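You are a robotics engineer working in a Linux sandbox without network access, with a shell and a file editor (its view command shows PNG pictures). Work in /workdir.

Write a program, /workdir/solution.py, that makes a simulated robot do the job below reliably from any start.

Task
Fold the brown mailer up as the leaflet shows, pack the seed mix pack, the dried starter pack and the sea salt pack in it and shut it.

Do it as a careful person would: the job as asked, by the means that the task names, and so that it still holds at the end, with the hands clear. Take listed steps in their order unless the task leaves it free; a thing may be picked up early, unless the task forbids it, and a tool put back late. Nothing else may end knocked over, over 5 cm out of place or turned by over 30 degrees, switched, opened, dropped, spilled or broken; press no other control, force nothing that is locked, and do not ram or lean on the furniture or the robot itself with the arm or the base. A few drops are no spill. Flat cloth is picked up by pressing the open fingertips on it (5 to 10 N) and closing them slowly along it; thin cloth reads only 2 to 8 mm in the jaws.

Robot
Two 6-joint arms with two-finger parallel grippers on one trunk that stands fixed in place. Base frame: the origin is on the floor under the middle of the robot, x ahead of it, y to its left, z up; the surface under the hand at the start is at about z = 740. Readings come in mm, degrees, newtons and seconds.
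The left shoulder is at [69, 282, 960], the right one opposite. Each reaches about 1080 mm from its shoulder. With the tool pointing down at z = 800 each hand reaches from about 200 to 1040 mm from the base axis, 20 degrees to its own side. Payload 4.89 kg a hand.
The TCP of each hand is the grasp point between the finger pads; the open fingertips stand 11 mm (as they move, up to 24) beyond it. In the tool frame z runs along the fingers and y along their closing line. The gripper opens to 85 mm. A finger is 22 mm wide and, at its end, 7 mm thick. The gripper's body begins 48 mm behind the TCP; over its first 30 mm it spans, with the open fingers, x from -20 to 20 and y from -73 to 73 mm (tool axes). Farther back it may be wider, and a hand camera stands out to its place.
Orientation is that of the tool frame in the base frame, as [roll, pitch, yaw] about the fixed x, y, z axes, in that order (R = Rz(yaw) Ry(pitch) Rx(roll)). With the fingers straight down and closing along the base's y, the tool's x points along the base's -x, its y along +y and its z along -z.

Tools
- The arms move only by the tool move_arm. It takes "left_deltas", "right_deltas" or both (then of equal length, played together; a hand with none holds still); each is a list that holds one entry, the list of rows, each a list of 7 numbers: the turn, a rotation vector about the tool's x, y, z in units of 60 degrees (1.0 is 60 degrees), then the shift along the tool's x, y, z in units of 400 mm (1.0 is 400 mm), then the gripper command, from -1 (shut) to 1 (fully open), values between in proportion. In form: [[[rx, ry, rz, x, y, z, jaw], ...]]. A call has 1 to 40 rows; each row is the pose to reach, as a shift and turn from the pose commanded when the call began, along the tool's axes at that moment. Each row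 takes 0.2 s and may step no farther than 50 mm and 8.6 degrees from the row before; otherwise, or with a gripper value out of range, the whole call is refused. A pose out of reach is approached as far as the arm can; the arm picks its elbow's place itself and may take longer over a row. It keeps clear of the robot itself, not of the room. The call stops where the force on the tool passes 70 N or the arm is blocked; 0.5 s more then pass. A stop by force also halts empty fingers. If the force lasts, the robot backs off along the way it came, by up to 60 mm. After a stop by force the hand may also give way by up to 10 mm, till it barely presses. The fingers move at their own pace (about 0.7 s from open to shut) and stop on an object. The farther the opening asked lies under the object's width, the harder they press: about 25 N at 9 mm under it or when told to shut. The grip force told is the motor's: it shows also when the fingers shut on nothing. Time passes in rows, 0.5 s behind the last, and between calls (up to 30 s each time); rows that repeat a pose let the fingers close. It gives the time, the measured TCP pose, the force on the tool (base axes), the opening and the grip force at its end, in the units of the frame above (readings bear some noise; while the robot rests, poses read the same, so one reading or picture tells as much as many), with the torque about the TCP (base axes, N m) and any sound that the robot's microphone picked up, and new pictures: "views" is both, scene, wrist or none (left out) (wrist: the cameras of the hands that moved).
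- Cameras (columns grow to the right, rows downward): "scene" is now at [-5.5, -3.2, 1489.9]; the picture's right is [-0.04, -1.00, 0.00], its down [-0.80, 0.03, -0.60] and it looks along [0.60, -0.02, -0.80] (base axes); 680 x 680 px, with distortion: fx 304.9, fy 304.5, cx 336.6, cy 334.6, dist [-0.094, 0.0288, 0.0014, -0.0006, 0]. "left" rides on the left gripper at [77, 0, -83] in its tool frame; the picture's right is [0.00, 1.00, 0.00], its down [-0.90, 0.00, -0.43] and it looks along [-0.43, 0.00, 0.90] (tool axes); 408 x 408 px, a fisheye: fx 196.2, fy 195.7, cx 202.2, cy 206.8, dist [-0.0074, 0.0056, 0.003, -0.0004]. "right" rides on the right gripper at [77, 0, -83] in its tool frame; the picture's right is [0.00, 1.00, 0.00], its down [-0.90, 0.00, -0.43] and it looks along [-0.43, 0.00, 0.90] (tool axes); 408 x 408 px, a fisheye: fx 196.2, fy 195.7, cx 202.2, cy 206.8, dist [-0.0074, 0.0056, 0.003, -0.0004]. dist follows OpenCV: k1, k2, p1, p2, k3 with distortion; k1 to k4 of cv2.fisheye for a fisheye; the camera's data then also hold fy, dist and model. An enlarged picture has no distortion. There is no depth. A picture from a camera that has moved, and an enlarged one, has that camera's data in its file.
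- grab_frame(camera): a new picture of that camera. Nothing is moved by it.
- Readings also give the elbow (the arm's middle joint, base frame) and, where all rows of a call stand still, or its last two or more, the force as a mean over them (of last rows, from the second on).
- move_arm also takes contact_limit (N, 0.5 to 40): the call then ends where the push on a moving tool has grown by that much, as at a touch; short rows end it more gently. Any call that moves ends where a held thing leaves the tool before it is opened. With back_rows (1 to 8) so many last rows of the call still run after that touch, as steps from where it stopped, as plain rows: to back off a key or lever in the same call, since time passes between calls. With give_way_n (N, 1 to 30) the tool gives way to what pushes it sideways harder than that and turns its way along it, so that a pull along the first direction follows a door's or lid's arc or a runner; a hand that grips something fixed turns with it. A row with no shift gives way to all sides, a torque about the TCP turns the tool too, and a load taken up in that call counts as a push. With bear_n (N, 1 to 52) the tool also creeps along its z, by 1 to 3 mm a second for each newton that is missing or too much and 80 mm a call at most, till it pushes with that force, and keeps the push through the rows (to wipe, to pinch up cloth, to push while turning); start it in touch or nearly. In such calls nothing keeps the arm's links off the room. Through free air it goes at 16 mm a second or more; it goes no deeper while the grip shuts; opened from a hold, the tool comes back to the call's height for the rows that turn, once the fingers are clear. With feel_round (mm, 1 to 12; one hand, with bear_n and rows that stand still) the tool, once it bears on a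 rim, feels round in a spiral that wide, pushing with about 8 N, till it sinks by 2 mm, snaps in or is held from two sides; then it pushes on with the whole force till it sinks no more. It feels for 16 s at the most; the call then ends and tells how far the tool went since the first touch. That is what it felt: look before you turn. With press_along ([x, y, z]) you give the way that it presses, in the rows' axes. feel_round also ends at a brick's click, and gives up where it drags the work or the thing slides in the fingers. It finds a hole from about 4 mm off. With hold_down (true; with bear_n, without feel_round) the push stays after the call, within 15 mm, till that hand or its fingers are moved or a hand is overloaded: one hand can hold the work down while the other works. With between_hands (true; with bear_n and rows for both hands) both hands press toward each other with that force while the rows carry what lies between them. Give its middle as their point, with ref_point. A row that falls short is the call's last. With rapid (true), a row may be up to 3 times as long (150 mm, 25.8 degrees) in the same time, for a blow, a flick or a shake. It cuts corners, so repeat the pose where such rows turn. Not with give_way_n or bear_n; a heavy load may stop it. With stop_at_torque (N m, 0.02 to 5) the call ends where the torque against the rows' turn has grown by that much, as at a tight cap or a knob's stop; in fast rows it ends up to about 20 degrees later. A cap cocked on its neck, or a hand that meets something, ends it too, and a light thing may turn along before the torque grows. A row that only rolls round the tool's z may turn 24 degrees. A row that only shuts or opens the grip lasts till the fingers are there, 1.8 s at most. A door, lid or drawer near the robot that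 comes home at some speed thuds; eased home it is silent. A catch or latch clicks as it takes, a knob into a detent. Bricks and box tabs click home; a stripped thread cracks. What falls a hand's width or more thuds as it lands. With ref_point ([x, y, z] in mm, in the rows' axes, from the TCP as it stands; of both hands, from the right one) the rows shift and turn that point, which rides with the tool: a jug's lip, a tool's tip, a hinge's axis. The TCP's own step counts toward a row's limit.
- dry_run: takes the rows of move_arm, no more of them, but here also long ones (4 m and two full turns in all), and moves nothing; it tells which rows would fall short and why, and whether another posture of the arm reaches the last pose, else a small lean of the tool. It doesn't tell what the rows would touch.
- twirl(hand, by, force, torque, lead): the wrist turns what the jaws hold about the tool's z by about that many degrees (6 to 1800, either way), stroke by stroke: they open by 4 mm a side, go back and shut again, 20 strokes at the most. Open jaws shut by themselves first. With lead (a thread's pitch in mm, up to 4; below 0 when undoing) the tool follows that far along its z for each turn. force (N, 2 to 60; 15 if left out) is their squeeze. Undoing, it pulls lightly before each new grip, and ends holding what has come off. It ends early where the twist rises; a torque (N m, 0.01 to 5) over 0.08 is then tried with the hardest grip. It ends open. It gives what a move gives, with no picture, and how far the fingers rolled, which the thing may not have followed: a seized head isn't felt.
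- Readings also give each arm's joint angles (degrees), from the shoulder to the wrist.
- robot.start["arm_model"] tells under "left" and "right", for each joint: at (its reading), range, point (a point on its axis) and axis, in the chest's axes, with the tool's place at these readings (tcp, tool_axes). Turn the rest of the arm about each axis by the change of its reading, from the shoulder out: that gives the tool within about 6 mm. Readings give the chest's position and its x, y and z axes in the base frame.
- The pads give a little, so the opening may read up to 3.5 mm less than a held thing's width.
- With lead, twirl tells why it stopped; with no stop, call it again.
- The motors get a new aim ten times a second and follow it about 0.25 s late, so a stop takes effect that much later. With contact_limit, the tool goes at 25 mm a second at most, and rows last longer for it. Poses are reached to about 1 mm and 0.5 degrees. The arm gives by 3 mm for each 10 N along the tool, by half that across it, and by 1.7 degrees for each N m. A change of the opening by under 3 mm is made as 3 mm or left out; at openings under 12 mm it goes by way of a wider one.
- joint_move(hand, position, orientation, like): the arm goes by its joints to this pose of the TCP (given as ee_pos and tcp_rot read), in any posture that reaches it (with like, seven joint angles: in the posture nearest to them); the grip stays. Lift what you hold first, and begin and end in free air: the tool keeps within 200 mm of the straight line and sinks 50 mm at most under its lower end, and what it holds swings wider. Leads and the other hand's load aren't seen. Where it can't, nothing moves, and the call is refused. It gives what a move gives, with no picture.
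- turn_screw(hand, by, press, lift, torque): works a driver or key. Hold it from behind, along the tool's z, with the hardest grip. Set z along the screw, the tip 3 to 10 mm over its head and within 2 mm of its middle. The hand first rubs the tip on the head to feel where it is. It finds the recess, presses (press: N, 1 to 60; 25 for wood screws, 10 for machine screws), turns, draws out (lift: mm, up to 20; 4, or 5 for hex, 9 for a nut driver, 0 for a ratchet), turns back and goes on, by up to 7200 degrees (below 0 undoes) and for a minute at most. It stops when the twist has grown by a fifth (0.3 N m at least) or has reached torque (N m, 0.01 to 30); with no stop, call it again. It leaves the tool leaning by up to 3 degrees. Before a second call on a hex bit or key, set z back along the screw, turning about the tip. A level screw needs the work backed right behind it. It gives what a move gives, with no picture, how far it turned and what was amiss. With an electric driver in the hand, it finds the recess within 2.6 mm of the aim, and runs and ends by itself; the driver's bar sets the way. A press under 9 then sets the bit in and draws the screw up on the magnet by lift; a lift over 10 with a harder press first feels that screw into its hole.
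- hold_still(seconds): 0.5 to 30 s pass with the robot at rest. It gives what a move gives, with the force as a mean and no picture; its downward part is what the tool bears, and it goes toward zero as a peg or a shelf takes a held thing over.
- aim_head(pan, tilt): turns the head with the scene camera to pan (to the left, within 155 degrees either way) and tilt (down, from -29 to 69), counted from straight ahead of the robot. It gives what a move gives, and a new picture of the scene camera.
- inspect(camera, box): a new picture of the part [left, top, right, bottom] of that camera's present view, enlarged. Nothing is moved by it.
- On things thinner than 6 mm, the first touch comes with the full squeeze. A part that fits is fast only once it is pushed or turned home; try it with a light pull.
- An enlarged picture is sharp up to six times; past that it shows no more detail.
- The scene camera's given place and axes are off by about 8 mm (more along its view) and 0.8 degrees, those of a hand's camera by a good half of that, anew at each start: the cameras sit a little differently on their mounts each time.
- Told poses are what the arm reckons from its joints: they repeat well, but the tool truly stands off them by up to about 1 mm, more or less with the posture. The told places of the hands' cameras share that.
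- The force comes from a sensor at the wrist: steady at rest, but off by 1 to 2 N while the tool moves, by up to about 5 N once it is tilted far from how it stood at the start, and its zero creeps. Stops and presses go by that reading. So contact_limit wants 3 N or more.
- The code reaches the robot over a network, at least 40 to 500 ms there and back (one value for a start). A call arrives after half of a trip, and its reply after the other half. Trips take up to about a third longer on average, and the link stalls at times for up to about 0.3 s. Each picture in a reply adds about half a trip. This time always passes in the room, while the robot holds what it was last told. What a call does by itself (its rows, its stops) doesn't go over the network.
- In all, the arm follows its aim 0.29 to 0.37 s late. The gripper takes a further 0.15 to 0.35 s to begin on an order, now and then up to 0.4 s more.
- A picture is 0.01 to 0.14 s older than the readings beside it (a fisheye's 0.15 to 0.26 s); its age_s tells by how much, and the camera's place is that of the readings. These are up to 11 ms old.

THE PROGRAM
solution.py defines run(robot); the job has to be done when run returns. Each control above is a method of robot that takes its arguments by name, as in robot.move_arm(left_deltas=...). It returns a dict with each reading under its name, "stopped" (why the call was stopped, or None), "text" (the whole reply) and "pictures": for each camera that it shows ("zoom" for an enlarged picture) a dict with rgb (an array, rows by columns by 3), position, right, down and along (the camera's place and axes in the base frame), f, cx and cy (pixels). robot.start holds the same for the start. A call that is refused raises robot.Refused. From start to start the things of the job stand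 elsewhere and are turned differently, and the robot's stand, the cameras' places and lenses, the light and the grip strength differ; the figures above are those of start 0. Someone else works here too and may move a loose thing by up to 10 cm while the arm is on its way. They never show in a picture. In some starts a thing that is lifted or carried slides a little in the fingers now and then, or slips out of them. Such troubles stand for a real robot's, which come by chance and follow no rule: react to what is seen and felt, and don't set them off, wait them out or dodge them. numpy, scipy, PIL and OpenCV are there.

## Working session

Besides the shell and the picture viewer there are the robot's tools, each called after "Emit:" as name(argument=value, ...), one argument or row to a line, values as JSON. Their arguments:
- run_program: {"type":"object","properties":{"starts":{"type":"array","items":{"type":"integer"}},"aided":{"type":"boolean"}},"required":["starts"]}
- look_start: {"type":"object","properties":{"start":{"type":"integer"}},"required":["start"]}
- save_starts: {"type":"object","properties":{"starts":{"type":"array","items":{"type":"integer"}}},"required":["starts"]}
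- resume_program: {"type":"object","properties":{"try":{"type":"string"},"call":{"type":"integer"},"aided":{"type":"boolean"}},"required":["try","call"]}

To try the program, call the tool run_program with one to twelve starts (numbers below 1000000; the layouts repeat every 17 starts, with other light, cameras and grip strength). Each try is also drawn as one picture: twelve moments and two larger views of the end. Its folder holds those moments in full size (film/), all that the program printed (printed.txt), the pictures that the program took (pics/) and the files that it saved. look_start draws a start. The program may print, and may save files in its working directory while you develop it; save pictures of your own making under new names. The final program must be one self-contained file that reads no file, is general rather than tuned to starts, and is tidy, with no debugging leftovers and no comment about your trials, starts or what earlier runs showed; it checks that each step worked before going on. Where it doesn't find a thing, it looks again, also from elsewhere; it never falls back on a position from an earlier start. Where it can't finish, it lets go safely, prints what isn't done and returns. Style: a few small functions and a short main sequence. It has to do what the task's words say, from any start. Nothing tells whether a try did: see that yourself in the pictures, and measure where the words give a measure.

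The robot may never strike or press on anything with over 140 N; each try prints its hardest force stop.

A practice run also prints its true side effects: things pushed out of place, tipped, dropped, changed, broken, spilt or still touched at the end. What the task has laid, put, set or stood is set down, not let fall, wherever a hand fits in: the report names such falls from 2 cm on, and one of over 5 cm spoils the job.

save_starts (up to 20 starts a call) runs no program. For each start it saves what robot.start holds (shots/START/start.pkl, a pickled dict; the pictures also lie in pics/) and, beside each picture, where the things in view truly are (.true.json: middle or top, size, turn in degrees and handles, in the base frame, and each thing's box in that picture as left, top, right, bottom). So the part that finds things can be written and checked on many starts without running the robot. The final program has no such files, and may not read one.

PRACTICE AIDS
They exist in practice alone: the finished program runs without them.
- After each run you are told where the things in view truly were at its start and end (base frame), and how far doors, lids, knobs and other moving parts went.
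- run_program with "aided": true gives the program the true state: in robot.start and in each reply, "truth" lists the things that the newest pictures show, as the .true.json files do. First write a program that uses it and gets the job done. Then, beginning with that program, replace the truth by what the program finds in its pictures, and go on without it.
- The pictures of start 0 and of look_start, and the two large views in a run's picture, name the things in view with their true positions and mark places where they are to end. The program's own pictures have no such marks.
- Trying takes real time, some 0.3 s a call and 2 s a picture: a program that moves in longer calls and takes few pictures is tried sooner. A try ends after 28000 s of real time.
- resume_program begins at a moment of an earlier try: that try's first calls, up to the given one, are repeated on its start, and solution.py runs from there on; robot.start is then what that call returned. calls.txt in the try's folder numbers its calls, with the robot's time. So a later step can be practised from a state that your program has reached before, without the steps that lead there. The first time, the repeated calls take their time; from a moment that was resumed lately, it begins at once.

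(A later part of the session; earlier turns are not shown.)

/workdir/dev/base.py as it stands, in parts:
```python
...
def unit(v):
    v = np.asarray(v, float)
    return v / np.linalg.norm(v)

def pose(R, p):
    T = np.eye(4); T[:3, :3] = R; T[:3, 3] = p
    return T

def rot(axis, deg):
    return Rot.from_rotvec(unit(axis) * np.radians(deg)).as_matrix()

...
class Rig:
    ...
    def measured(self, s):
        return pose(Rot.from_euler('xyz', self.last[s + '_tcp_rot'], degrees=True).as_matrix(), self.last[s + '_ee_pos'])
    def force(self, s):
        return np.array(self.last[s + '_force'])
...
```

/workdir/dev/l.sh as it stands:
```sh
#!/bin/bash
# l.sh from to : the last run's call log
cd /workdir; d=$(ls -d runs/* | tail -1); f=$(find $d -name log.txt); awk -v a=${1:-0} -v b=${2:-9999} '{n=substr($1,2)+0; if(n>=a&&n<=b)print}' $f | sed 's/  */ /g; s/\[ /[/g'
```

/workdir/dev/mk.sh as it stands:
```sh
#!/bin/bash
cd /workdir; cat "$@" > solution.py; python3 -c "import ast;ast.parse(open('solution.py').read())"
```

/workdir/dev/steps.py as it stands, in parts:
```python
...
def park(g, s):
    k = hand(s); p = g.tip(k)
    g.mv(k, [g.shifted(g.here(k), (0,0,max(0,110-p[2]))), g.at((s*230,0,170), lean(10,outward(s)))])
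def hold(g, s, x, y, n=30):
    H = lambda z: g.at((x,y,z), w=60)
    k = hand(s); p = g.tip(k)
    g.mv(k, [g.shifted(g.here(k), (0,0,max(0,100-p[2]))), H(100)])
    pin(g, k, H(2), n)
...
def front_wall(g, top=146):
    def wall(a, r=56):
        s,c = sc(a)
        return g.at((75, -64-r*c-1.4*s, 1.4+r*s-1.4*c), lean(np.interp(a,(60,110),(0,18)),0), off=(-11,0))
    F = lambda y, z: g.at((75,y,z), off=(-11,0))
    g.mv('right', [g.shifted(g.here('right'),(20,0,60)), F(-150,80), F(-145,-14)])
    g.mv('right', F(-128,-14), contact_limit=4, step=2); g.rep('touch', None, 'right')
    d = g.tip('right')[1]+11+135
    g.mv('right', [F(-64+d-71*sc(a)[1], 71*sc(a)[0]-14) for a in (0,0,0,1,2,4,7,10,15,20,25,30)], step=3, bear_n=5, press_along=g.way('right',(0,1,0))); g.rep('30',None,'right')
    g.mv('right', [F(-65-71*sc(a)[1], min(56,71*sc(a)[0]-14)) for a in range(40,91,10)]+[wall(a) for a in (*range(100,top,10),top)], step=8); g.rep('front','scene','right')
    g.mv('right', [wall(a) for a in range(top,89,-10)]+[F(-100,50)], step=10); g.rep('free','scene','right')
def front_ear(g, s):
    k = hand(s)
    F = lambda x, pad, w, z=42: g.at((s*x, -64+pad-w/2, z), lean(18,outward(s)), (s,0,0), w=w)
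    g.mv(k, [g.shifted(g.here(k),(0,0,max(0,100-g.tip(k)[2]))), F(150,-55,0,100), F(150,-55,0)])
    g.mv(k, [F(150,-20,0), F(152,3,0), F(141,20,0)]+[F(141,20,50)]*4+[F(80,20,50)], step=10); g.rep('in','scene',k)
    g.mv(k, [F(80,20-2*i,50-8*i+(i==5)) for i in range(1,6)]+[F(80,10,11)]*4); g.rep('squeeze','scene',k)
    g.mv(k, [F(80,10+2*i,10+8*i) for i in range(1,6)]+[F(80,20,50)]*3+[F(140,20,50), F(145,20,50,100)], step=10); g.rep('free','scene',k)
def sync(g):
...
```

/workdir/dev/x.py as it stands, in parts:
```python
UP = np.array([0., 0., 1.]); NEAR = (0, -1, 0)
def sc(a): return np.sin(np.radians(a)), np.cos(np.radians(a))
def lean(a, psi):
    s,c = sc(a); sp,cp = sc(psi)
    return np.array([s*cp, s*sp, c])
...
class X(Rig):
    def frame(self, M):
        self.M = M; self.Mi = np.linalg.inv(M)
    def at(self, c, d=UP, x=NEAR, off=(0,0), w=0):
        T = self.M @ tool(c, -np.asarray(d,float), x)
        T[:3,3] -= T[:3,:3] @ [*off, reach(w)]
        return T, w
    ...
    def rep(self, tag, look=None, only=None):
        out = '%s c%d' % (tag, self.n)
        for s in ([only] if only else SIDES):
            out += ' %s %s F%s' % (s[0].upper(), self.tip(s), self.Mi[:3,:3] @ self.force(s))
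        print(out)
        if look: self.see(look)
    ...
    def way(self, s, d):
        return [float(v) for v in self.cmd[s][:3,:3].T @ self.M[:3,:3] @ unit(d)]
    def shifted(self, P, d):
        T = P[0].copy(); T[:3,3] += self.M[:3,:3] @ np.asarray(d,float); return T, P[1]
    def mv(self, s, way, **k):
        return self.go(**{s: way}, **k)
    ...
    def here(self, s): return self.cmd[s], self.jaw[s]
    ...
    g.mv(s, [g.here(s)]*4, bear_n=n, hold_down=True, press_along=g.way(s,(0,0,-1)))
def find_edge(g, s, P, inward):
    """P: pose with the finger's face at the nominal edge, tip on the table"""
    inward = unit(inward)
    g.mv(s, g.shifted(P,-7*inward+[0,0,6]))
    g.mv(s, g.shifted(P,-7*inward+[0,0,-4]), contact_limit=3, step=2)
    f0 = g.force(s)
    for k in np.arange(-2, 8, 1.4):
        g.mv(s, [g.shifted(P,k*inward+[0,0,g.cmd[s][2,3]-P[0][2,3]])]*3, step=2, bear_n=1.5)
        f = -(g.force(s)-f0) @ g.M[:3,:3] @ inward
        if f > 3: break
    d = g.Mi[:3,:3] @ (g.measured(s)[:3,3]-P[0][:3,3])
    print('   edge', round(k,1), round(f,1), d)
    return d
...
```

```bash
cd /workdir && ls runs/019_start12 runs/019_start12/film runs/019_start12/pics; cat runs/019_start12/printed.txt | cut -c1-260; cat runs/019_start12/calls.txt | cut -c1-120 | sed -n 30,70p; ls shots/0 shots/0/pics
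```

```text
runs/019_start12:
calls.txt
film
film.png
log.txt
pics
printed.txt
solution.py

runs/019_start12/film:
00_0s.png
01_13s.png
02_24s.png
03_40s.png
04_53s.png
05_64s.png
06_89s.png
07_104s.png
08_122s.png
09_138s.png
10_153s.png
11_164s.png

runs/019_start12/pics:
000_left.json
000_left.png
000_right.json
000_right.png
000_scene.json
000_scene.png
020_zoom.json
020_zoom.png
022_zoom.json
022_zoom.png
045_zoom.json
045_zoom.png
047_zoom.json
047_zoom.png
052_zoom.json
052_zoom.png
064_zoom.json
064_zoom.png
067_zoom.json
067_zoom.png
071_zoom.json
071_zoom.png
073_zoom.json
073_zoom.png
076_zoom.json
076_zoom.png
087_zoom.json
087_zoom.png
090_zoom.json
090_zoom.png
092_zoom.json
092_zoom.png
097_zoom.json
097_zoom.png
   edge -0.6 3.3 [ 0.9 -0.1  0.9]
   pry 5.1 [ 0.9 -0.1 -0.4]
back ear c14 R [72.1 95.6 10.5] F[2.  0.4 2.9]
     box [485.0, -55.0, 742.0] -88.0 0 | BW=-0 LBE=0 LLW=0 LOW=0 LWT=-0 L=0 RBE=172 RIW=-0 RLW=0 ROW=0 RWT=-0
free c16 R [145.2  95.3  45.4] F[0.4 0.1 0.6]
     box [485.0, -55.0, 742.0] -88.0 0 | BW=-0 LBE=0 LLW=0 LOW=0 LWT=-0 L=0 RBE=90 RIW=-0 RLW=0 ROW=0 RWT=-0
   edge 0.8 6.7 [-0.6 -0.   1. ]
   pry 5.0 [-0.7  0.1 -0.5]
back ear c33 L [-71.2  96.3  10.5] F[-0.9  0.2  3.7]
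     box [485.0, -55.0, 742.0] -88.0 0 | BW=-0 LBE=172 LIW=-0 LLW=0 LOW=0 LWT=-0 L=0 RBE=90 RLW=0 ROW=0 RWT=-0
free c35 L [-145.    97.    44.6] F[1.3 0.7 0.1]
     box [485.0, -55.0, 742.0] -88.0 0 | BW=-0 LBE=91 LIW=-0 LLW=0 LOW=0 LWT=-0 L=0 RBE=90 RLW=0 ROW=0 RWT=-0
     box [485.0, -55.0, 742.0] -88.0 0 | LBE=91 LFE=-0 LIW=-0 LLW=0 LOW=0 LWT=-0 RBE=90 RFE=-0 RIW=-0 ROW=0 RWT=-0
   sync [485. -55.] -88.3
touch c46 R [  74.2 -144.9  -14.2] F[-0.3  0.1  0.4]
30 c47 R [  75.2 -132.9   21.1] F[ 0.1 -0.3  0.2]
front c48 R [ 74.6 -29.3  33.7] F[-0.3  0.4  0. ]
     box [489.0, -56.0, 741.0] -87.0 0 | BW=0 FW=-0 LBE=91 LFE=0 LOW=0 LWT=-0 RBE=90 RFE=0 RIW=0 ROW=0 RWT=0
free c50 R [  75.4 -110.6   50.4] F[0.  0.2 0.2]
     box [489.0, -56.0, 741.0] -87.0 0 | BW=0 FW=-0 LBE=91 LFE=0 LOW=0 LWT=-0 L=0 RBE=90 RFE=0 ROW=0 RWT=0
in c53 R [ 79.6 -68.7  42.5] F[0.4 0.6 0. ]
     box [489.0, -56.0, 741.0] -87.0 0 | BW=0 FW=-0 LBE=91 LFE=0 LOW=0 LWT=-0 RBE=90 RFE=0 RIW=-0 ROW=0 RWT=-0
squeeze c55 R [ 80.  -59.5  42. ] F[ 0.2 -0.  -0.1]
     box [489.0, -56.0, 741.0] -87.0 0 | BW=0 FW=-0 LBE=91 LFE=0 LOW=0 LWT=-0 RBE=90 RFE=0 RIW=-0 ROW=0 RWT=-0
free c57 R [145.2 -68.7  99.8] F[-0.1  0.1  0.1]
     box [489.0, -56.0, 741.0] -87.0 0 | BW=0 FW=-0 LBE=91 LFE=0 LOW=0 LWT=-0 RBE=90 RFE=0 RIW=-0 ROW=0 RWT=-0
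in c66 L [-80.  -69.8  42.7] F[ 0.3  0.3 -0.7]
     box [488.0, -57.0, 741.0] -87.0 0 | BW=0 FW=0 LBE=91 LFE=0 LIW=0 LOW=0 LWT=-0 RBE=90 RFE=0 ROW=0 RWT=-0
squeeze c68 L [-79.3 -59.7  42.4] F[ 0.2  0.4 -0.4]
     box [488.0, -56.0, 741.0] -87.0 0 | BW=0 FW=0 LBE=91 LFE=0 LIW=0 LOW=0 LWT=-0 RBE=90 RFE=0 ROW=0 RWT=-0
free c70 L [-144.8  -69.7  100.7] F[ 0.4  0.7 -0.2]
     box [488.0, -56.0, 741.0] -87.0 0 | BW=0 FW=0 LBE=91 LFE=0 LIW=0 LOW=0 LWT=-0 RBE=90 RFE=0 ROW=0 RWT=-0
     box [488.0, -57.0, 742.0] -87.0 0 | LBE=91 LFE=0 LIW=0 LLW=0 LOW=0 LWT=-0 RBE=90 RFE=0 RIW=-0 ROW=0 RWT=-0
   sync [488. -57.] -86.9
30 64.0 s move_arm
31 66.3 s move_arm
32 68.3 s move_arm
33 74.6 s move_arm
34 74.8 s inspect
35 78.0 s move_arm
36 78.1 s inspect
37 79.4 s move_arm
38 81.8 s move_arm
39 85.5 s move_arm
40 85.5 s inspect
41 88.6 s move_arm
42 89.9 s move_arm
43 91.4 s move_arm
44 93.5 s move_arm
45 96.8 s move_arm
46 99.2 s move_arm
47 104.3 s move_arm
48 109.6 s move_arm
49 109.7 s inspect
50 112.6 s move_arm
51 112.7 s inspect
52 116.7 s move_arm
53 122.0 s move_arm
54 122.0 s inspect
55 124.6 s move_arm
56 124.7 s inspect
57 129.6 s move_arm
58 129.7 s inspect
59 130.7 s move_arm
60 133.0 s move_arm
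61 136.3 s move_arm
62 137.6 s move_arm
63 139.1 s move_arm
64 141.3 s move_arm
65 145.0 s move_arm
66 150.3 s move_arm
67 150.3 s inspect
68 152.9 s move_arm
69 153.0 s inspect
70 157.7 s move_arm
shots/0:
pics
start.pkl

shots/0/pics:
000_left.json
000_left.png
000_left.true.json
000_right.json
000_right.png
000_right.true.json
000_scene.json
000_scene.png
000_scene.true.json
```

View /workdir/start0/pics/000_scene.png

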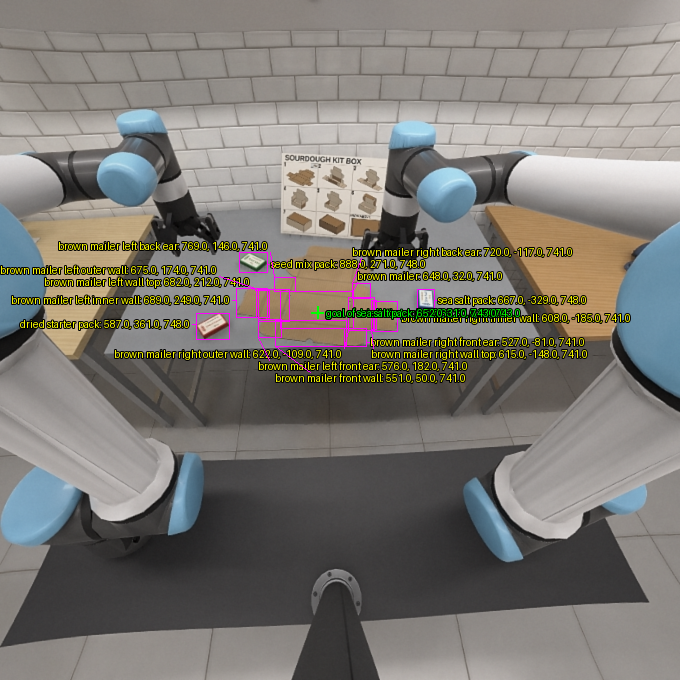

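```bash
cd /workdir && ls pics runs/002_start0/pics | head -80; dev/l.sh 40 52; cat shots/0/pics/000_scene.true.json | head -c 2500
```

```text
pics:
all.png
s.png

runs/002_start0/pics:
000_left.json
000_left.png
000_right.json
000_right.png
000_scene.json
000_scene.png
001_zoom.json
001_zoom.png
002_zoom.json
002_zoom.png
c41 t88.6 l n7 goal [-45. 32. 100.] at [-44.2 32.3 100.3] w60 F[-0.3 -0.5 0.1] Q[0.06, -0.04, 0.0] rot0.4 
c42 t89.9 l n3 goal [-45. 32. 11.] at [-44.1 31.9 11. ] w60 F[0.3 0.5 0.7] Q[-0.08, 0.05, 0.02] rot0.4 
c43 t91.4 l n4 cont=3 goal [-45. 32. -1.] at [-44.2 31.8 4.4] w60 F[0.4 -0.4 0.9] Q[0.09, 0.07, 0.0] rot0.3 stopped in row 4 (left hand): the force 
c44 t93.5 l n4 bear=30,hold=True goal [-44.2 31.8 4.4] at [-43.8 31.7 3.6] w64 F[-2.3 -6.5 29. ] Q[-0.13, 0.22, 0.03] rot0.6 
c45 t96.8 r n13 goal [75. -156. -14.] at [74.4 -156.2 -14.4] w0 F[0.1 0.3 0.5] Q[-0.05, 0.03, -0.01] rot0.2 
c46 t99.2 r n9 cont=4 goal [75. -139. -14.] at [74.2 -144.9 -14.2] w0 F[-0.3 0.1 0.4] Q[-0.01, -0.04, 0.0] rot0.3 stopped in row 9 (right hand): the force
c47 t104.3 r n22 bear=5 goal [75. -135.4 21.5] at [75.2 -132.9 21.1] w0 F[0.1 -0.3 0.2] Q[0.03, -0.0, -0.02] rot0.5 
c48 t109.6 r n23 goal [75. -29.4 33.9] at [74.6 -29.3 33.7] w0 F[-0.3 0.4 0. ] Q[-0.01, -0.03, 0.0] rot0.3 
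c50 t112.6 r n11 goal [75. -111. 50.] at [75.4 -110.6 50.4] w0 F[0. 0.2 0.2] Q[-0.04, 0.01, -0.01] rot0.4 
c52 t116.7 r n16 goal [150. -119. 42.] at [150. -118.8 42.4] w0 F[-0.4 0.2 -0.1] Q[0.02, -0.03, 0.0] rot0.3 
{"time_s": 0.0, "things": [{"name": "brown mailer", "centre": [648.0, 32.0, 741.0], "size": [216.0, 128.0, 3.0], "yaw": -101.0, "tilt": 0, "foot_top_z": [740.0, 743.0], "box": [280, 291, 353, 328]}, {"name": "seed mix pack", "centre": [888.0, 271.0, 748.0], "size": [90.0, 55.0, 16.0], "yaw": -126.0, "tilt": 0, "foot_top_z": [740.0, 756.0], "box": [239, 252, 267, 272]}, {"name": "brown mailer inside", "top": [652.0, 31.0, 743.0], "size": [172.0, 101.0], "yaw": -101.0}, {"name": "dried starter pack", "centre": [587.0, 361.0, 748.0], "size": [85.0, 55.0, 16.0], "yaw": -53.0, "tilt": 0, "foot_top_z": [740.0, 756.0], "box": [196, 313, 229, 339]}, {"name": "sea salt pack", "centre": [667.0, -329.0, 748.0], "size": [80.0, 50.0, 16.0], "yaw": -10.0, "tilt": 0, "foot_top_z": [740.0, 756.0], "box": [417, 289, 434, 311]}, {"name": "brown mailer right inner wall", "centre": [608.0, -185.0, 741.0], "handles": [[603.0, -212.0, 741.0]], "moves": "turns", "axis": [-0.98, 0.18, 0.0], "pivot": [614.0, -151.0, 741.0], "now": 0.0, "shut_open": [90.0, 0.0], "box": [373, 301, 397, 331]}, {"name": "brown mailer right front ear", "centre": [527.0, -81.0, 741.0], "handles": [[527.0, -105.0, 741.0]], "moves": "turns", "axis": [-0.98, 0.18, 0.0], "pivot": [531.0, -53.0, 741.0], "now": -0.0, "shut_open": [90.0, 0.0], "box": [344, 328, 366, 346]}, {"name": "brown mailer right wall top", "centre": [615.0, -148.0, 741.0], "moves": "turns", "axis": [-0.98, 0.18, 0.0], "pivot": [615.0, -144.0, 741.0], "now": 0.0, "shut_open": [90.0, 0.0], "box": [371, 300, 376, 329]}, {"name": "brown mailer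 right outer wall", "centre": [622.0, -109.0, 741.0], "moves": "turns", "axis": [-0.98, 0.18, 0.0], "pivot": [628.0, -74.0, 741.0], "now": 0.0, "shut_open": [90.0, 0.0], "box": [348, 297, 374, 330]}, {"name": "brown mailer left inner wall", "centre": [689.0, 249.0, 741.0], "handles": [[694.0, 276.0, 741.0]], "moves": "turns", "axis": [0.98, -0.18, 0.0], "pivot": [683.0, 215.0, 741.0], "now": 0.0, "shut_open": [90.0, 0.0], "box": [236, 288, 267, 317]}, {"name": "brown mailer left wall top", "centre": [682.0, 212.0, 741.0], "moves": "turns", "axis": [0.98, -0.18, 0.0], "pivot": [681.0, 208.0, 741.0], "now": 0.0, "shut_open": [90.0, 0.0], "box": [256, 290, 269, 317]}, {"name": "brown mailer left front ear", "centre": [576.0, 182.0, 741.0], "handles": [[585.0, 204.0, 741.0]], "moves": "turns", "axis": [0.98, -0.18, 0.0], "pivot": [569.0, 154.0, 741.0], "now": -0.0, "shut_open": [90.0, 0.0], "box": [258, 319
```

View /workdir/runs/019_start12/film.png

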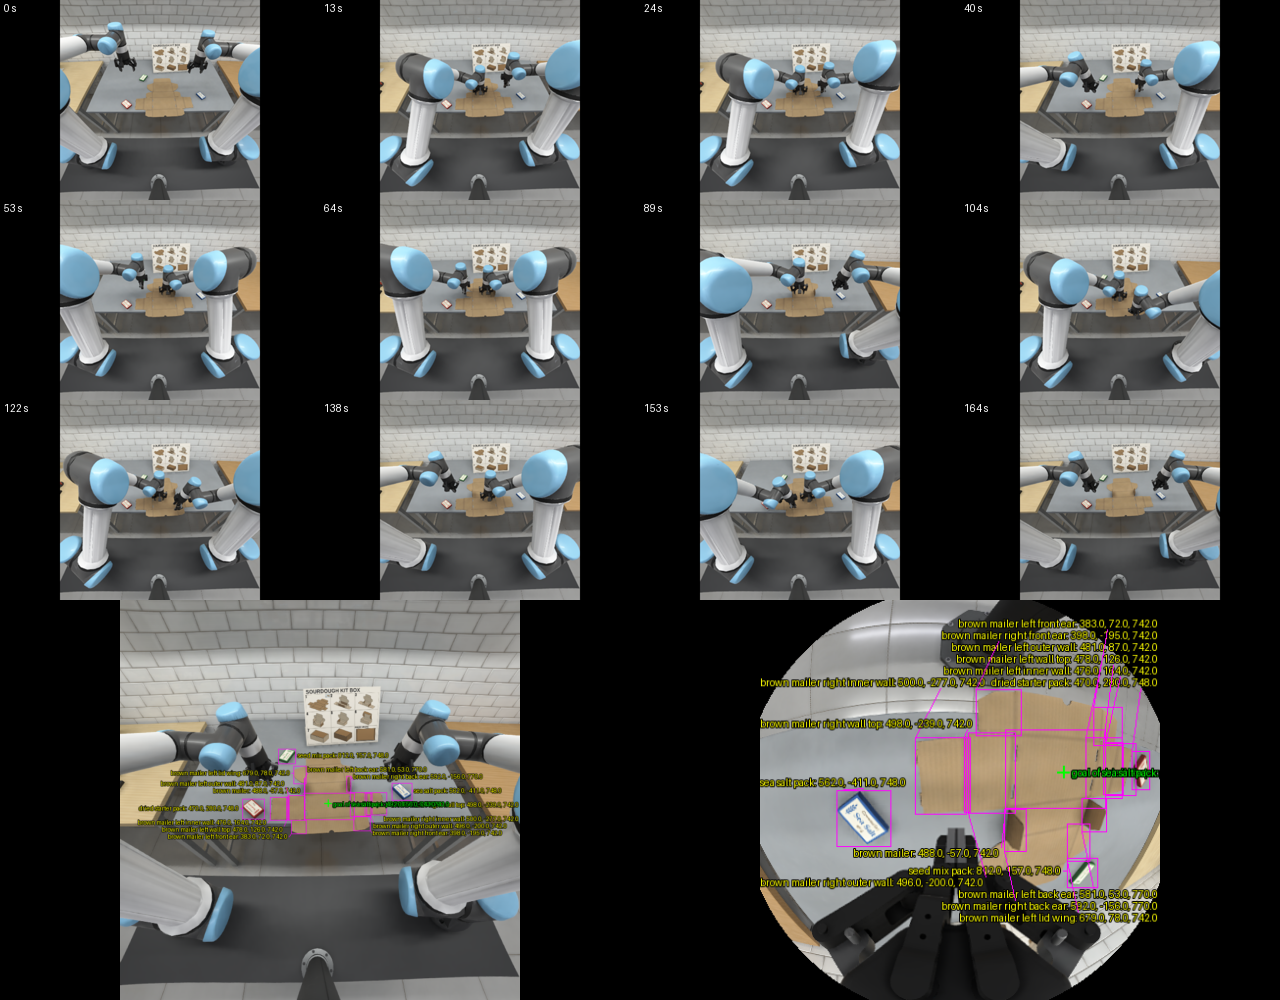

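```bash
cd /workdir && python3 - <<'E'
import re
s=open('dev/x.py').read()
a=s.index('def find_edge'); 
s=s[:a]+'''def find_edge(g, s, P, inward, table=True):
    """P: pose with the finger's face at the nominal edge, tip on the table"""
    inward = unit(inward)
    g.mv(s, g.shifted(P,-7*inward+[0,0,6 if table else 0]))
    if table: g.mv(s, g.shifted(P,-7*inward+[0,0,-4]), contact_limit=3, step=2)
    f0 = g.force(s)
    for k in np.arange(-2, 8, 1.4):
        g.mv(s, [g.shifted(P,k*inward+[0,0,g.cmd[s][2,3]-P[0][2,3]])]*3, step=2, **(dict(bear_n=1.5) if table else {}))
        f = -(g.force(s)-f0) @ g.M[:3,:3] @ inward
        if f > 3: break
    d = g.Mi[:3,:3] @ (g.measured(s)[:3,3]-P[0][:3,3])
    print('   edge', round(k,1), round(f,1), d)
    return d
def pry(g, s, P, inward, length, top, table=True, leave=True):
    inward = unit(inward)
    for attempt in range(3):
        d = find_edge(g, s, P, inward, table)
        arc = lambda e: g.shifted(P, d + length*(1-sc(e)[1])*inward + length*sc(e)[0]*UP)
        push = dict(step=3, bear_n=6, press_along=g.way(s,inward+[0,0,-0.2]))
        g.mv(s, [arc(0)]*3+[arc(e) for e in (1,2,4,7,10,15,20,25)], hold_down=True, **push)
        f = -g.force(s) @ g.M[:3,:3] @ inward
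        e = g.Mi[:3,:3] @ (g.measured(s)[:3,3]-arc(25)[0][:3,3])
        print('   pry', round(f,1), e)
        ok = f > 3 and e @ inward < 6
        if ok:
            d = d + e
            g.mv(s, [arc(e) for e in range(30,top+1,5)], **push)
            if not leave: return True
        g.mv(s, g.shifted(g.here(s), -(length*(1-sc(top)[1])+12)*inward))
        if ok: return True
'''
open('dev/x.py','w').write(s)
s=open('dev/steps.py').read()
a=s.index("    g.mv('right', [g.shifted(g.here('right'),(20,0,60))"); b=s.index("    g.mv('right', [wall(a) for a in range(top,89,-10)]")
s=s[:a]+'''    g.mv('right', [g.shifted(g.here('right'),(20,0,60)), F(-150,80), F(-145,10)])
    pry(g, 'right', F(-135,-4), (0,1,0), 71, 50, table=False, leave=False); g.rep('pried','scene','right')
    g.mv('right', [F(-65-71*sc(a)[1], min(56,71*sc(a)[0]-14)) for a in range(50,91,10)]+[wall(a) for a in (*range(100,top,10),top)], step=8); g.rep('front','scene','right')
'''+s[b:]
open('dev/steps.py','w').write(s)
E
cat > dev/e.py <<'E'
def run(robot):
    g = X(robot); g.frame(pose(rot((0,0,1),-88.3),[485,-55,740])); g.scene = robot.grab_frame(camera='scene')['pictures']['scene']
    g.jaw = dict(left=0, right=0)
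    hold(g, -1, -45, 32); front_wall(g); front_ear(g, 1)
    park(g, -1); hold(g, 1, 30, 25); front_ear(g, -1)
    park(g, 1); park(g, -1); sync(g)
E
dev/mk.sh dev/base.py dev/x.py dev/steps.py dev/e.py
```

```text
(no output)
```

Emit:
resume_program(
  try="019_start12",
  call=40,
  aided=true,
)

```text
start 12: the program ran to its end; ended at 208 s after 66 calls; force stops 0; side effects: none; picture: runs/020_start12/film.png
truly, at the start (base frame, mm): brown mailer middle [484.0, -55.0, 741.0], turned -88.0 degrees; seed mix pack middle [812.0, 157.0, 748.0], turned 155.0 degrees; brown mailer inside top [488.0, -55.0, 743.0], turned -88.0 degrees; dried starter pack middle [470.0, 280.0, 748.0], turned 48.0 degrees; sea salt pack middle [562.0, -411.0, 748.0], turned 30.0 degrees; brown mailer right back ear middle [587.0, -186.0, 741.0], turned to 0.0 degrees (shut 90.0, open 0.0); brown mailer right inner wall middle [492.0, -276.0, 741.0], turned to 0.0 degrees (shut 90.0, open 0.0); brown mailer right wall top middle [490.0, -238.0, 741.0], turned to 0.0 degrees (shut 90.0, open 0.0); brown mailer right lid wing middle [686.0, -172.0, 741.0], turned to 0.0 degrees (shut 90.0, open 0.0); brown mailer right outer wall middle [489.0, -199.0, 741.0], turned to 0.0 degrees (shut 90.0, open 0.0); brown mailer left inner wall middle [477.0, 166.0, 741.0], turned to 0.0 degrees (shut 90.0, open 0.0); brown mailer left back ear middle [578.0, 82.0, 741.0], turned to 0.0 degrees (shut 90.0, open 0.0); brown mailer left wall top middle [479.0, 128.0, 741.0], turned to 0.0 degrees (shut 90.0, open 0.0); brown mailer left outer wall middle [480.0, 89.0, 741.0], turned to 0.0 degrees (shut 90.0, open 0.0); brown mailer left lid wing middle [678.0,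 75.0, 741.0], turned to 0.0 degrees (shut 90.0, open 0.0); brown mailer right front ear middle [391.0, -192.0, 741.0], turned to 0.0 degrees (shut 90.0, open 0.0)
truly, at the end (base frame, mm): brown mailer middle [491.0, -58.0, 742.0], turned -85.0 degrees; seed mix pack middle [812.0, 157.0, 748.0], turned 155.0 degrees; brown mailer inside top [495.0, -58.0, 743.0], turned -85.0 degrees; dried starter pack middle [470.0, 280.0, 748.0], turned 48.0 degrees; sea salt pack middle [562.0, -411.0, 748.0], turned 30.0 degrees; brown mailer left inner wall middle [474.0, 162.0, 742.0], turned to -0.0 degrees (shut 90.0, open 0.0); brown mailer right inner wall middle [509.0, -279.0, 742.0], turned to -0.0 degrees (shut 90.0, open 0.0); brown mailer right wall top middle [506.0, -240.0, 742.0], turned to -0.0 degrees (shut 90.0, open 0.0); brown mailer left wall top middle [477.0, 124.0, 742.0], turned to -0.0 degrees (shut 90.0, open 0.0); brown mailer right outer wall middle [503.0, -202.0, 742.0], turned to 0.0 degrees (shut 90.0, open 0.0); brown mailer left outer wall middle [480.0, 85.0, 742.0], turned to 0.0 degrees (shut 90.0, open 0.0); brown mailer right front ear middle [404.0, -199.0, 742.0], turned to 0.0 degrees (shut 90.0, open 0.0); brown mailer left back ear middle [581.0, 54.0, 770.0], turned to 91.0 degrees (shut 90.0, open 0.0); brown mailer right back ear middle [598.0, -155.0, 770.0], turned to 89.8 degrees (shut 90.0, open 0.0); brown mailer left front ear middle [383.0, 67.0, 742.0], turned to 0.0 degrees (shut 90.0, open 0.0); brown mailer left lid wing middle [679.0, 81.0, 742.0], turned to 0.1 degrees (shut 90.0, open 0.0)
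truly, parts that move: brown mailer right back ear turns from 90 (shut) to 0 (open) degrees: 0 at the start, 0 to 172 on the way, 89.8 at the end; brown mailer right inner wall turns from 90 (shut) to 0 (open) degrees: 0 at the start, 0 to 0 on the way, -0 at the end; brown mailer right wall top turns from 90 (shut) to 0 (open) degrees: 0 at the start, 0 to 0 on the way, -0 at the end; brown mailer right lid wing turns from 90 (shut) to 0 (open) degrees: 0 at the start, 0 to 0.1 on the way, 0.1 at the end; brown mailer right outer wall turns from 90 (shut) to 0 (open) degrees: 0 at the start, 0 to 0 on the way, 0 at the end; brown mailer left inner wall turns from 90 (shut) to 0 (open) degrees: 0 at the start, 0 to 0 on the way, -0 at the end; brown mailer left back ear turns from 90 (shut) to 0 (open) degrees: 0 at the start, 0 to 172 on the way, 91 at the end; brown mailer left wall top turns from 90 (shut) to 0 (open) degrees: 0 at the start, 0 to 0 on the way, -0 at the end
   edge 5.0 5.5 [0.8 2.5 0.1]
   pry -0.1 [ 0.5  8.2 -1.7]
   edge 7.8 3.7 [-0.7  6.7  0.5]
   pry -0.1 [ 0.   8.3 -1.7]
   edge 7.8 -0.2 [-0.4  8.   0.1]
   pry -0.2 [-0.8  3.7 -0.3]
pried c36 R [  74.4 -163.9   25.8] F[ 0.2 -0.1  0.6]
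     box [492.0, -58.0, 741.0] -85.0 0 | BW=0 FW=0 LBE=91 LFE=0 LIW=-0 LLW=0 LOW=0 LWT=-0 L=-0 RBE=90 RFE=0
front c38 R [ 75.1 -28.7  33.8] F[ 0.1 -0.   0.2]
     box [492.0, -58.0, 741.0] -85.0 0 | BW=0 FW=0 LBE=91 LFE=0 LOW=0 LWT=-0 RBE=90 RFE=0 RIW=0 ROW=0 RWT=0
free c40 R [  75.9 -109.8   49.8] F[-0.1  0.6  0.6]
     box [492.0, -58.0, 741.0] -85.0 0 | BW=0 FW=0 LBE=91 LFE=0 LIW=-0 LOW=0 LWT=-0 L=-0 RBE=90 RFE=0 ROW=0
in c43 R [ 80.3 -67.8  41.9] F[ 0.   0.3 -0.1]
     box [492.0, -58.0, 741.0] -85.0 0 | BW=0 FW=0 LBE=91 LFE=0 LOW=0 LWT=-0 RBE=90 RFE=0 RIW=0 ROW=0 RWT=-0
squeeze c45 R [ 80.4 -58.4  41.6] F[-0.1  0.5  0.3]
     box [492.0, -58.0, 741.0] -85.0 0 | BW=0 FW=0 LBE=91 LFE=0 LOW=0 LWT=-0 RBE=90 RFE=0 RIW=-0 ROW=0 RWT=-0
free c47 R [145.  -68.4  99.3] F[-0.3  0.2 -0.3]
     box [492.0, -58.0, 741.0] -85.0 0 | BW=0 FW=0 LBE=91 LFE=0 LOW=0 LWT=-0 RBE=90 RFE=0 RIW=-0 ROW=0 RWT=-0
in c56 L [-79.1 -69.2  41.8] F[0.1 0.8 0. ]
     box [491.0, -58.0, 741.0] -85.0 0 | BW=0 FW=0 LBE=91 LFE=0 LIW=-0 LOW=0 LWT=-0 RBE=90 RFE=0 ROW=0 RWT=-0
squeeze c58 L [-79.7 -59.9  41.9] F[ 1.2  0.2 -0.5]
     box [491.0, -58.0, 741.0] -85.0 0 | BW=0 FW=-0 LBE=91 LFE=0 LIW=-0 LOW=0 LWT=-0 RBE=90 RFE=0 ROW=0 RWT=-0
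free c60 L [-144.8  -69.3  100.1] F[ 0.4  1.  -0.9]
     box [492.0, -58.0, 741.0] -85.0 0 | BW=0 FW=-0 LBE=91 LFE=0 LIW=-0 LOW=0 LWT=-0 RBE=90 RFE=0 ROW=0 RWT=-0
     box [491.0, -58.0, 742.0] -85.0 0 | LBE=91 LFE=0 LIW=-0 LLW=0 LOW=0 LWT=-0 RBE=90 RFE=0 RIW=-0 ROW=0 RWT=-0
   sync [491. -58.] -85.2
```

```bash
cd /workdir && dev/l.sh 1 26 | cut -c1-150
```

```text
c1 t88.7 l n7 goal [-45. 32. 100.] at [-46.1 32.6 100.5] w60 F[-0.3 -0.8 0.5] Q[0.11, -0.04, 0.0] rot0.2 
c2 t90.9 l n3 goal [-45. 32. 11.] at [-45.5 32. 12. ] w60 F[0.3 0.1 0.8] Q[-0.03, 0.05, 0.01] rot0.1 
c3 t92.5 l n4 cont=3 goal [-45. 32. -1.] at [-45.7 31.7 4.1] w60 F[0.1 0.3 1.3] Q[0.0, 0.0, 0.02] rot0.1 stopped in row 4 (left hand): the force 
c4 t94.6 l n4 bear=30,hold=True goal [-45.7 31.7 4.2] at [-45.1 32. 3.6] w65 F[-2.7 -5.8 28.3] Q[-0.17, 0.31, 0.03] rot0.1 
c5 t97.7 r n12 goal [75. -156. 10.] at [75. -157.2 10. ] w0 F[0. 0.1 0.4] Q[-0.02, 0.0, 0.01] rot0.1 
c6 t98.6 r n1 goal [75. -153. -4.] at [75.3 -154.4 -3.6] w0 F[-0.2 0.1 0.5] Q[-0.02, -0.04, 0.0] rot0.1 
c7 t100.3 r n5 goal [75. -148. -4.] at [75.6 -148.9 -3.9] w0 F[0.3 -0.1 0.4] Q[0.0, 0.03, -0.02] rot0.1 
c8 t101.7 r n3 goal [75. -146.6 -4. ] at [75.4 -146.7 -3.6] w0 F[0.2 0.1 0.7] Q[-0.02, 0.01, -0.01] rot0.1 
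c9 t103.0 r n3 goal [75. -145.2 -4. ] at [75.5 -146.2 -3.3] w0 F[0.1 -0.2 0.4] Q[0.02, -0.0, -0.01] rot0.1 
c10 t104.3 r n3 goal [75. -143.8 -4. ] at [75.6 -144.9 -4. ] w0 F[0.2 0.1 0.3] Q[-0.01, 0.01, -0.02] rot0.1 
c11 t105.6 r n3 goal [75. -142.4 -4. ] at [75.6 -144.3 -3.7] w0 F[0.2 -2.6 0.6] Q[-0.09, -0.03, -0.02] rot0.2 
c12 t106.9 r n3 goal [75. -141. -4.] at [75.8 -143.6 -3.9] w0 F[2.5 -5.4 1.5] Q[-0.11, -0.06, -0.03] rot0.3 
c13 t111.4 r n19 hold=True,bear=6 goal [75.8 -136.9 26.1] at [76.3 -128.6 24.4] w0 F[0.1 0.1 0.2] Q[-0.01, 0.01, -0.01] rot0.1 
c14 t112.3 r n1 goal [76.3 -166. 24.4] at [75.6 -165.5 24.5] w0 F[-0.2 0.3 0.4] Q[-0.06, -0.03, -0.01] rot0.1 
c15 t113.2 r n1 goal [75. -153. -4.] at [74.9 -152.9 -3.6] w0 F[0. 0. 0.5] Q[-0.01, 0.0, -0.01] rot0.1 
c16 t114.9 r n5 goal [75. -148. -4.] at [74.2 -147.6 -3.5] w0 F[0.1 -0. 0.4] Q[0.0, 0.01, -0.01] rot0.1 
c17 t116.2 r n3 goal [75. -146.6 -4. ] at [74.3 -146.3 -4.2] w0 F[0.2 -0.2 0.7] Q[0.04, 0.03, -0.01] rot0.1 
c18 t117.6 r n3 goal [75. -145.2 -4. ] at [74. -145. -4.] w0 F[-0.2 -0.2 0.7] Q[0.02, -0.03, -0.01] rot0.1 
c19 t118.9 r n3 goal [75. -143.8 -4. ] at [74.1 -143.6 -3.8] w0 F[-0. -0.2 0.9] Q[0.04, -0.01, 0.0] rot0.1 
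c20 t120.2 r n3 goal [75. -142.4 -4. ] at [74.1 -142.7 -3.5] w0 F[0.1 0.1 0.5] Q[-0.01, 0.0, 0.0] rot0.1 
c21 t121.5 r n3 goal [75. -141. -4.] at [74. -140.4 -3.9] w0 F[0.1 0.1 0.6] Q[-0.01, 0.01, -0.01] rot0.1 
c22 t122.8 r n3 goal [75. -139.6 -4. ] at [74.2 -139.7 -3.6] w0 F[0.2 -0. 0.3] Q[0.0, 0.01, -0.02] rot0.1 
c23 t124.1 r n3 goal [75. -138.2 -4. ] at [74.3 -139.3 -3.5] w0 F[-0. -3.7 0.7] Q[-0.08, 0.04, 0.01] rot0.2 
c24 t128.6 r n19 hold=True,bear=6 goal [74.3 -132.6 26.5] at [74.3 -124.4 24.8] w0 F[0.3 0.1 0.3] Q[-0.02, 0.03, -0.02] rot0.1 
c25 t129.5 r n1 goal [74.3 -161.7 24.8] at [73.4 -161.3 25.2] w0 F[0.2 0.2 0.7] Q[-0.04, 0.03, -0.02] rot0.1 
c26 t130.4 r n1 goal [75. -153. -4.] at [74.6 -152.6 -3.5] w0 F[-0. -0.1 0.3] Q[0.02, -0.0, -0.02] rot0.1 
```

```bash
cd /workdir && python3 - <<'E'
s=open('dev/steps.py').read()
s=s.replace('''def hold(g, s, x, y, n=30):
    H = lambda z: g.at((x,y,z), w=60)''','''def hold(g, s, x, y, n=30, d=UP):
    H = lambda z: g.at((x,y,z), d, w=85)''')
s=s.replace("g.at((75, -64-r*c","g.at((30, -64-r*c").replace("g.at((75,y,z)","g.at((30,y,z)")
s=s.replace("g.mv('right', [g.shifted(g.here('right'),(20,0,60)), F(-150,80), F(-145,10)])","g.mv('right', [g.shifted(F(-150,120),(150,0,0)), F(-150,80), F(-145,10)])")
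s=s.replace("    pry(g, 'right', F(-135,-4), (0,1,0), 71, 50, table=False, leave=False); g.rep","    if not pry(g, 'right', F(-135,-4), (0,1,0), 71, 50, table=False, leave=False): raise SystemExit\n    g.rep")
open('dev/steps.py','w').write(s)
E
cat > dev/e.py <<'E'
def run(robot):
    g = X(robot); g.frame(pose(rot((0,0,1),-88.3),[485,-55,740])); g.scene = robot.grab_frame(camera='scene')['pictures']['scene']
    g.jaw = dict(left=0, right=0)
    hold(g, -1, -25, 30, 35, lean(30,90)); front_wall(g); front_ear(g, 1)
    park(g, 1); park(g, -1); hold(g, 1, 25, 30, 35, lean(30,90)); front_ear(g, -1)
    park(g, 1); park(g, -1); sync(g)
E
dev/mk.sh dev/base.py dev/x.py dev/steps.py dev/e.py
```

```text
(no output)
```

Emit:
resume_program(
  try="019_start12",
  call=40,
  aided=true,
)

```text
start 12: the program ran to its end; ended at 176 s after 42 calls; force stops 0; side effects: none; picture: runs/021_start12/film.png
truly, at the start (base frame, mm): brown mailer middle [484.0, -55.0, 741.0], turned -88.0 degrees; seed mix pack middle [812.0, 157.0, 748.0], turned 155.0 degrees; brown mailer inside top [488.0, -55.0, 743.0], turned -88.0 degrees; dried starter pack middle [470.0, 280.0, 748.0], turned 48.0 degrees; sea salt pack middle [562.0, -411.0, 748.0], turned 30.0 degrees; brown mailer right back ear middle [587.0, -186.0, 741.0], turned to 0.0 degrees (shut 90.0, open 0.0); brown mailer right inner wall middle [492.0, -276.0, 741.0], turned to 0.0 degrees (shut 90.0, open 0.0); brown mailer right wall top middle [490.0, -238.0, 741.0], turned to 0.0 degrees (shut 90.0, open 0.0); brown mailer right lid wing middle [686.0, -172.0, 741.0], turned to 0.0 degrees (shut 90.0, open 0.0); brown mailer right outer wall middle [489.0, -199.0, 741.0], turned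 to 0.0 degrees (shut 90.0, open 0.0); brown mailer left inner wall middle [477.0, 166.0, 741.0], turned to 0.0 degrees (shut 90.0, open 0.0); brown mailer left back ear middle [578.0, 82.0, 741.0], turned to 0.0 degrees (shut 90.0, open 0.0); brown mailer left wall top middle [479.0, 128.0, 741.0], turned to 0.0 degrees (shut 90.0, open 0.0); brown mailer left outer wall middle [480.0, 89.0, 741.0], turned to 0.0 degrees (shut 90.0, open 0.0); brown mailer left lid wing middle [678.0, 75.0, 741.0], turned to 0.0 degrees (shut 90.0, open 0.0); brown mailer right front ear middle [391.0, -192.0, 741.0], turned to 0.0 degrees (shut 90.0, open 0.0)
truly, at the end (base frame, mm): brown mailer middle [488.0, -55.0, 741.0], turned -88.0 degrees; seed mix pack middle [812.0, 157.0, 748.0], turned 155.0 degrees; brown mailer inside top [492.0, -55.0, 743.0], turned -88.0 degrees; dried starter pack middle [470.0, 280.0, 748.0], turned 48.0 degrees; sea salt pack middle [562.0, -411.0, 748.0], turned 30.0 degrees; brown mailer left inner wall middle [479.0, 166.0, 742.0], turned to -0.0 degrees (shut 90.0, open 0.0); brown mailer right inner wall middle [497.0, -276.0, 742.0], turned to -0.0 degrees (shut 90.0, open 0.0); brown mailer right wall top middle [496.0, -238.0, 742.0], turned to -0.0 degrees (shut 90.0, open 0.0); brown mailer left wall top middle [481.0, 127.0, 742.0], turned to -0.0 degrees (shut 90.0, open 0.0); brown mailer right outer wall middle [494.0, -199.0, 742.0], turned to 0.0 degrees (shut 90.0, open 0.0); brown mailer left outer wall middle [482.0, 88.0, 742.0], turned to 0.0 degrees (shut 90.0, open 0.0); brown mailer right front ear middle [397.0, -193.0, 751.0], turned to 0.0 degrees (shut 90.0, open 0.0); brown mailer left front ear middle [386.0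, 74.0, 751.0], turned to -0.0 degrees (shut 90.0, open 0.0); brown mailer left back ear middle [582.0, 53.0, 770.0], turned to 91.1 degrees (shut 90.0, open 0.0); brown mailer right back ear middle [591.0, -156.0, 770.0], turned to 89.9 degrees (shut 90.0, open 0.0); brown mailer left lid wing middle [681.0, 76.0, 742.0], turned to 0.1 degrees (shut 90.0, open 0.0)
truly, parts that move: brown mailer right back ear turns from 90 (shut) to 0 (open) degrees: 0 at the start, 0 to 90 on the way, 89.9 at the end; brown mailer right inner wall turns from 90 (shut) to 0 (open) degrees: 0 at the start, 0 to 0 on the way, -0 at the end; brown mailer right wall top turns from 90 (shut) to 0 (open) degrees: 0 at the start, 0 to 0 on the way, -0 at the end; brown mailer right lid wing turns from 90 (shut) to 0 (open) degrees: 0 at the start, 0 to 0 on the way, 0 at the end; brown mailer right outer wall turns from 90 (shut) to 0 (open) degrees: 0 at the start, 0 to 0 on the way, 0 at the end; brown mailer left inner wall turns from 90 (shut) to 0 (open) degrees: 0 at the start, 0 to 0 on the way, -0 at the end; brown mailer left back ear turns from 90 (shut) to 0 (open) degrees: 0 at the start, 0 to 91.1 on the way, 91.1 at the end; brown mailer left wall top turns from 90 (shut) to 0 (open) degrees: 0 at the start, 0 to 0 on the way, -0 at the end
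   edge 3.6 4.1 [0.5 2.  0.1]
   pry 6.7 [ 0.4 -0.2 -2.4]
pried c13 R [  31.1 -121.3   51.4] F[ 0.2 -0.1  0.4]
     box [488.0, -56.0, 741.0] -88.0 0 | BW=0 FW=15 LBE=91 LFE=0 LLW=0 LOW=0 LWT=-0 L=0 RBE=90 RFE=0 ROW=0
front c15 R [ 30.2 -29.   33.5] F[ 0.2 -0.2  0.1]
     box [488.0, -56.0, 741.0] -88.0 0 | BW=0 FW=15 LBE=91 LFE=0 LOW=0 LWT=-0 L=0 RBE=90 RFE=0 ROW=0 RWT=0
free c17 R [  29.4 -110.7   49.6] F[ 0.3 -0.1  0.5]
     box [488.0, -56.0, 741.0] -88.0 0 | BW=0 FW=15 LBE=91 LFE=0 LLW=0 LOW=0 LWT=-0 L=0 RBE=90 RFE=0 ROW=0
in c20 R [ 79.6 -69.6  41.8] F[ 0.   0.2 -0.1]
     box [488.0, -56.0, 741.0] -88.0 0 | BW=0 FW=15 LBE=91 LOW=0 LWT=-0 L=-0 RBE=90 RFE=0 RIW=0 ROW=0 RWT=0
squeeze c22 R [ 79.9 -59.7  41.7] F[-0.1  0.   0.2]
     box [488.0, -56.0, 741.0] -88.0 0 | BW=0 FW=15 LBE=91 LOW=0 LWT=-0 L=-0 RBE=90 RFE=0 RIW=0 ROW=0 RWT=0
free c24 R [145.1 -70.2  99.9] F[ 0.1 -0.  -0.3]
     box [488.0, -56.0, 741.0] -88.0 0 | BW=0 FW=15 LBE=91 LOW=0 LWT=-0 L=-0 RBE=90 RFE=0 RIW=-0 ROW=0 RWT=0
in c33 L [-80.  -70.1  28.8] F[ 0.5  0.9 -0.5]
     box [488.0, -55.0, 741.0] -88.0 0 | BW=0 FW=15 LBE=91 LFE=-0 LIW=-0 LOW=0 LWT=-0 RBE=90 RFE=0 ROW=0 RWT=-0
squeeze c35 L [-80.1 -60.2  29. ] F[ 0.5  0.5 -0.6]
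     box [488.0, -55.0, 741.0] -88.0 0 | BW=0 FW=15 LBE=91 LFE=-0 LIW=-0 LOW=0 LWT=-0 RBE=90 RFE=0 ROW=0 RWT=-0
free c37 L [-144.8  -70.    86.4] F[ 0.9  0.8 -0.8]
     box [488.0, -55.0, 741.0] -88.0 0 | BW=0 FW=15 LBE=91 LFE=-0 LIW=-0 LOW=0 LWT=-0 RBE=90 RFE=0 ROW=0 RWT=-0
     box [488.0, -55.0, 741.0] -88.0 0 | LBE=91 LFE=-0 LIW=-0 LLW=0 LOW=0 LWT=-0 RBE=90 RFE=0 RIW=-0 ROW=0 RWT=-0
   sync [488. -55.] -87.5
```

```bash
cd /workdir && python3 - <<'E'
s=open('dev/x.py').read()
s=s.replace('''        if ok:
            d = d + e
            g.mv(s, [arc(e) for e in range(30,top+1,5)], **push)
            if not leave: return True''','''        if ok:
            if not leave: return d + e
            d = d + e
            g.mv(s, [arc(e) for e in range(30,top+1,5)], **push)''')
open('dev/x.py','w').write(s)
s=open('dev/steps.py').read()
s=s.replace("    if not pry(g, 'right', F(-135,-4), (0,1,0), 71, 50, table=False, leave=False): raise SystemExit\n    g.rep('pried','scene','right')","    d = pry(g, 'right', F(-135,-13), (0,1,0), 71, 25, table=False, leave=False)\n    g.rep('pried','scene','right')")
s=s.replace("[F(-65-71*sc(a)[1], min(56,71*sc(a)[0]-14)) for a in range(50,91,10)]","[F(-63+d[1]-71*sc(a)[1], min(56,71*sc(a)[0]-15)) for a in range(30,81,5)]")
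open('dev/steps.py','w').write(s)
E
dev/mk.sh dev/base.py dev/x.py dev/steps.py dev/e.py
```

```text
(no output)
```

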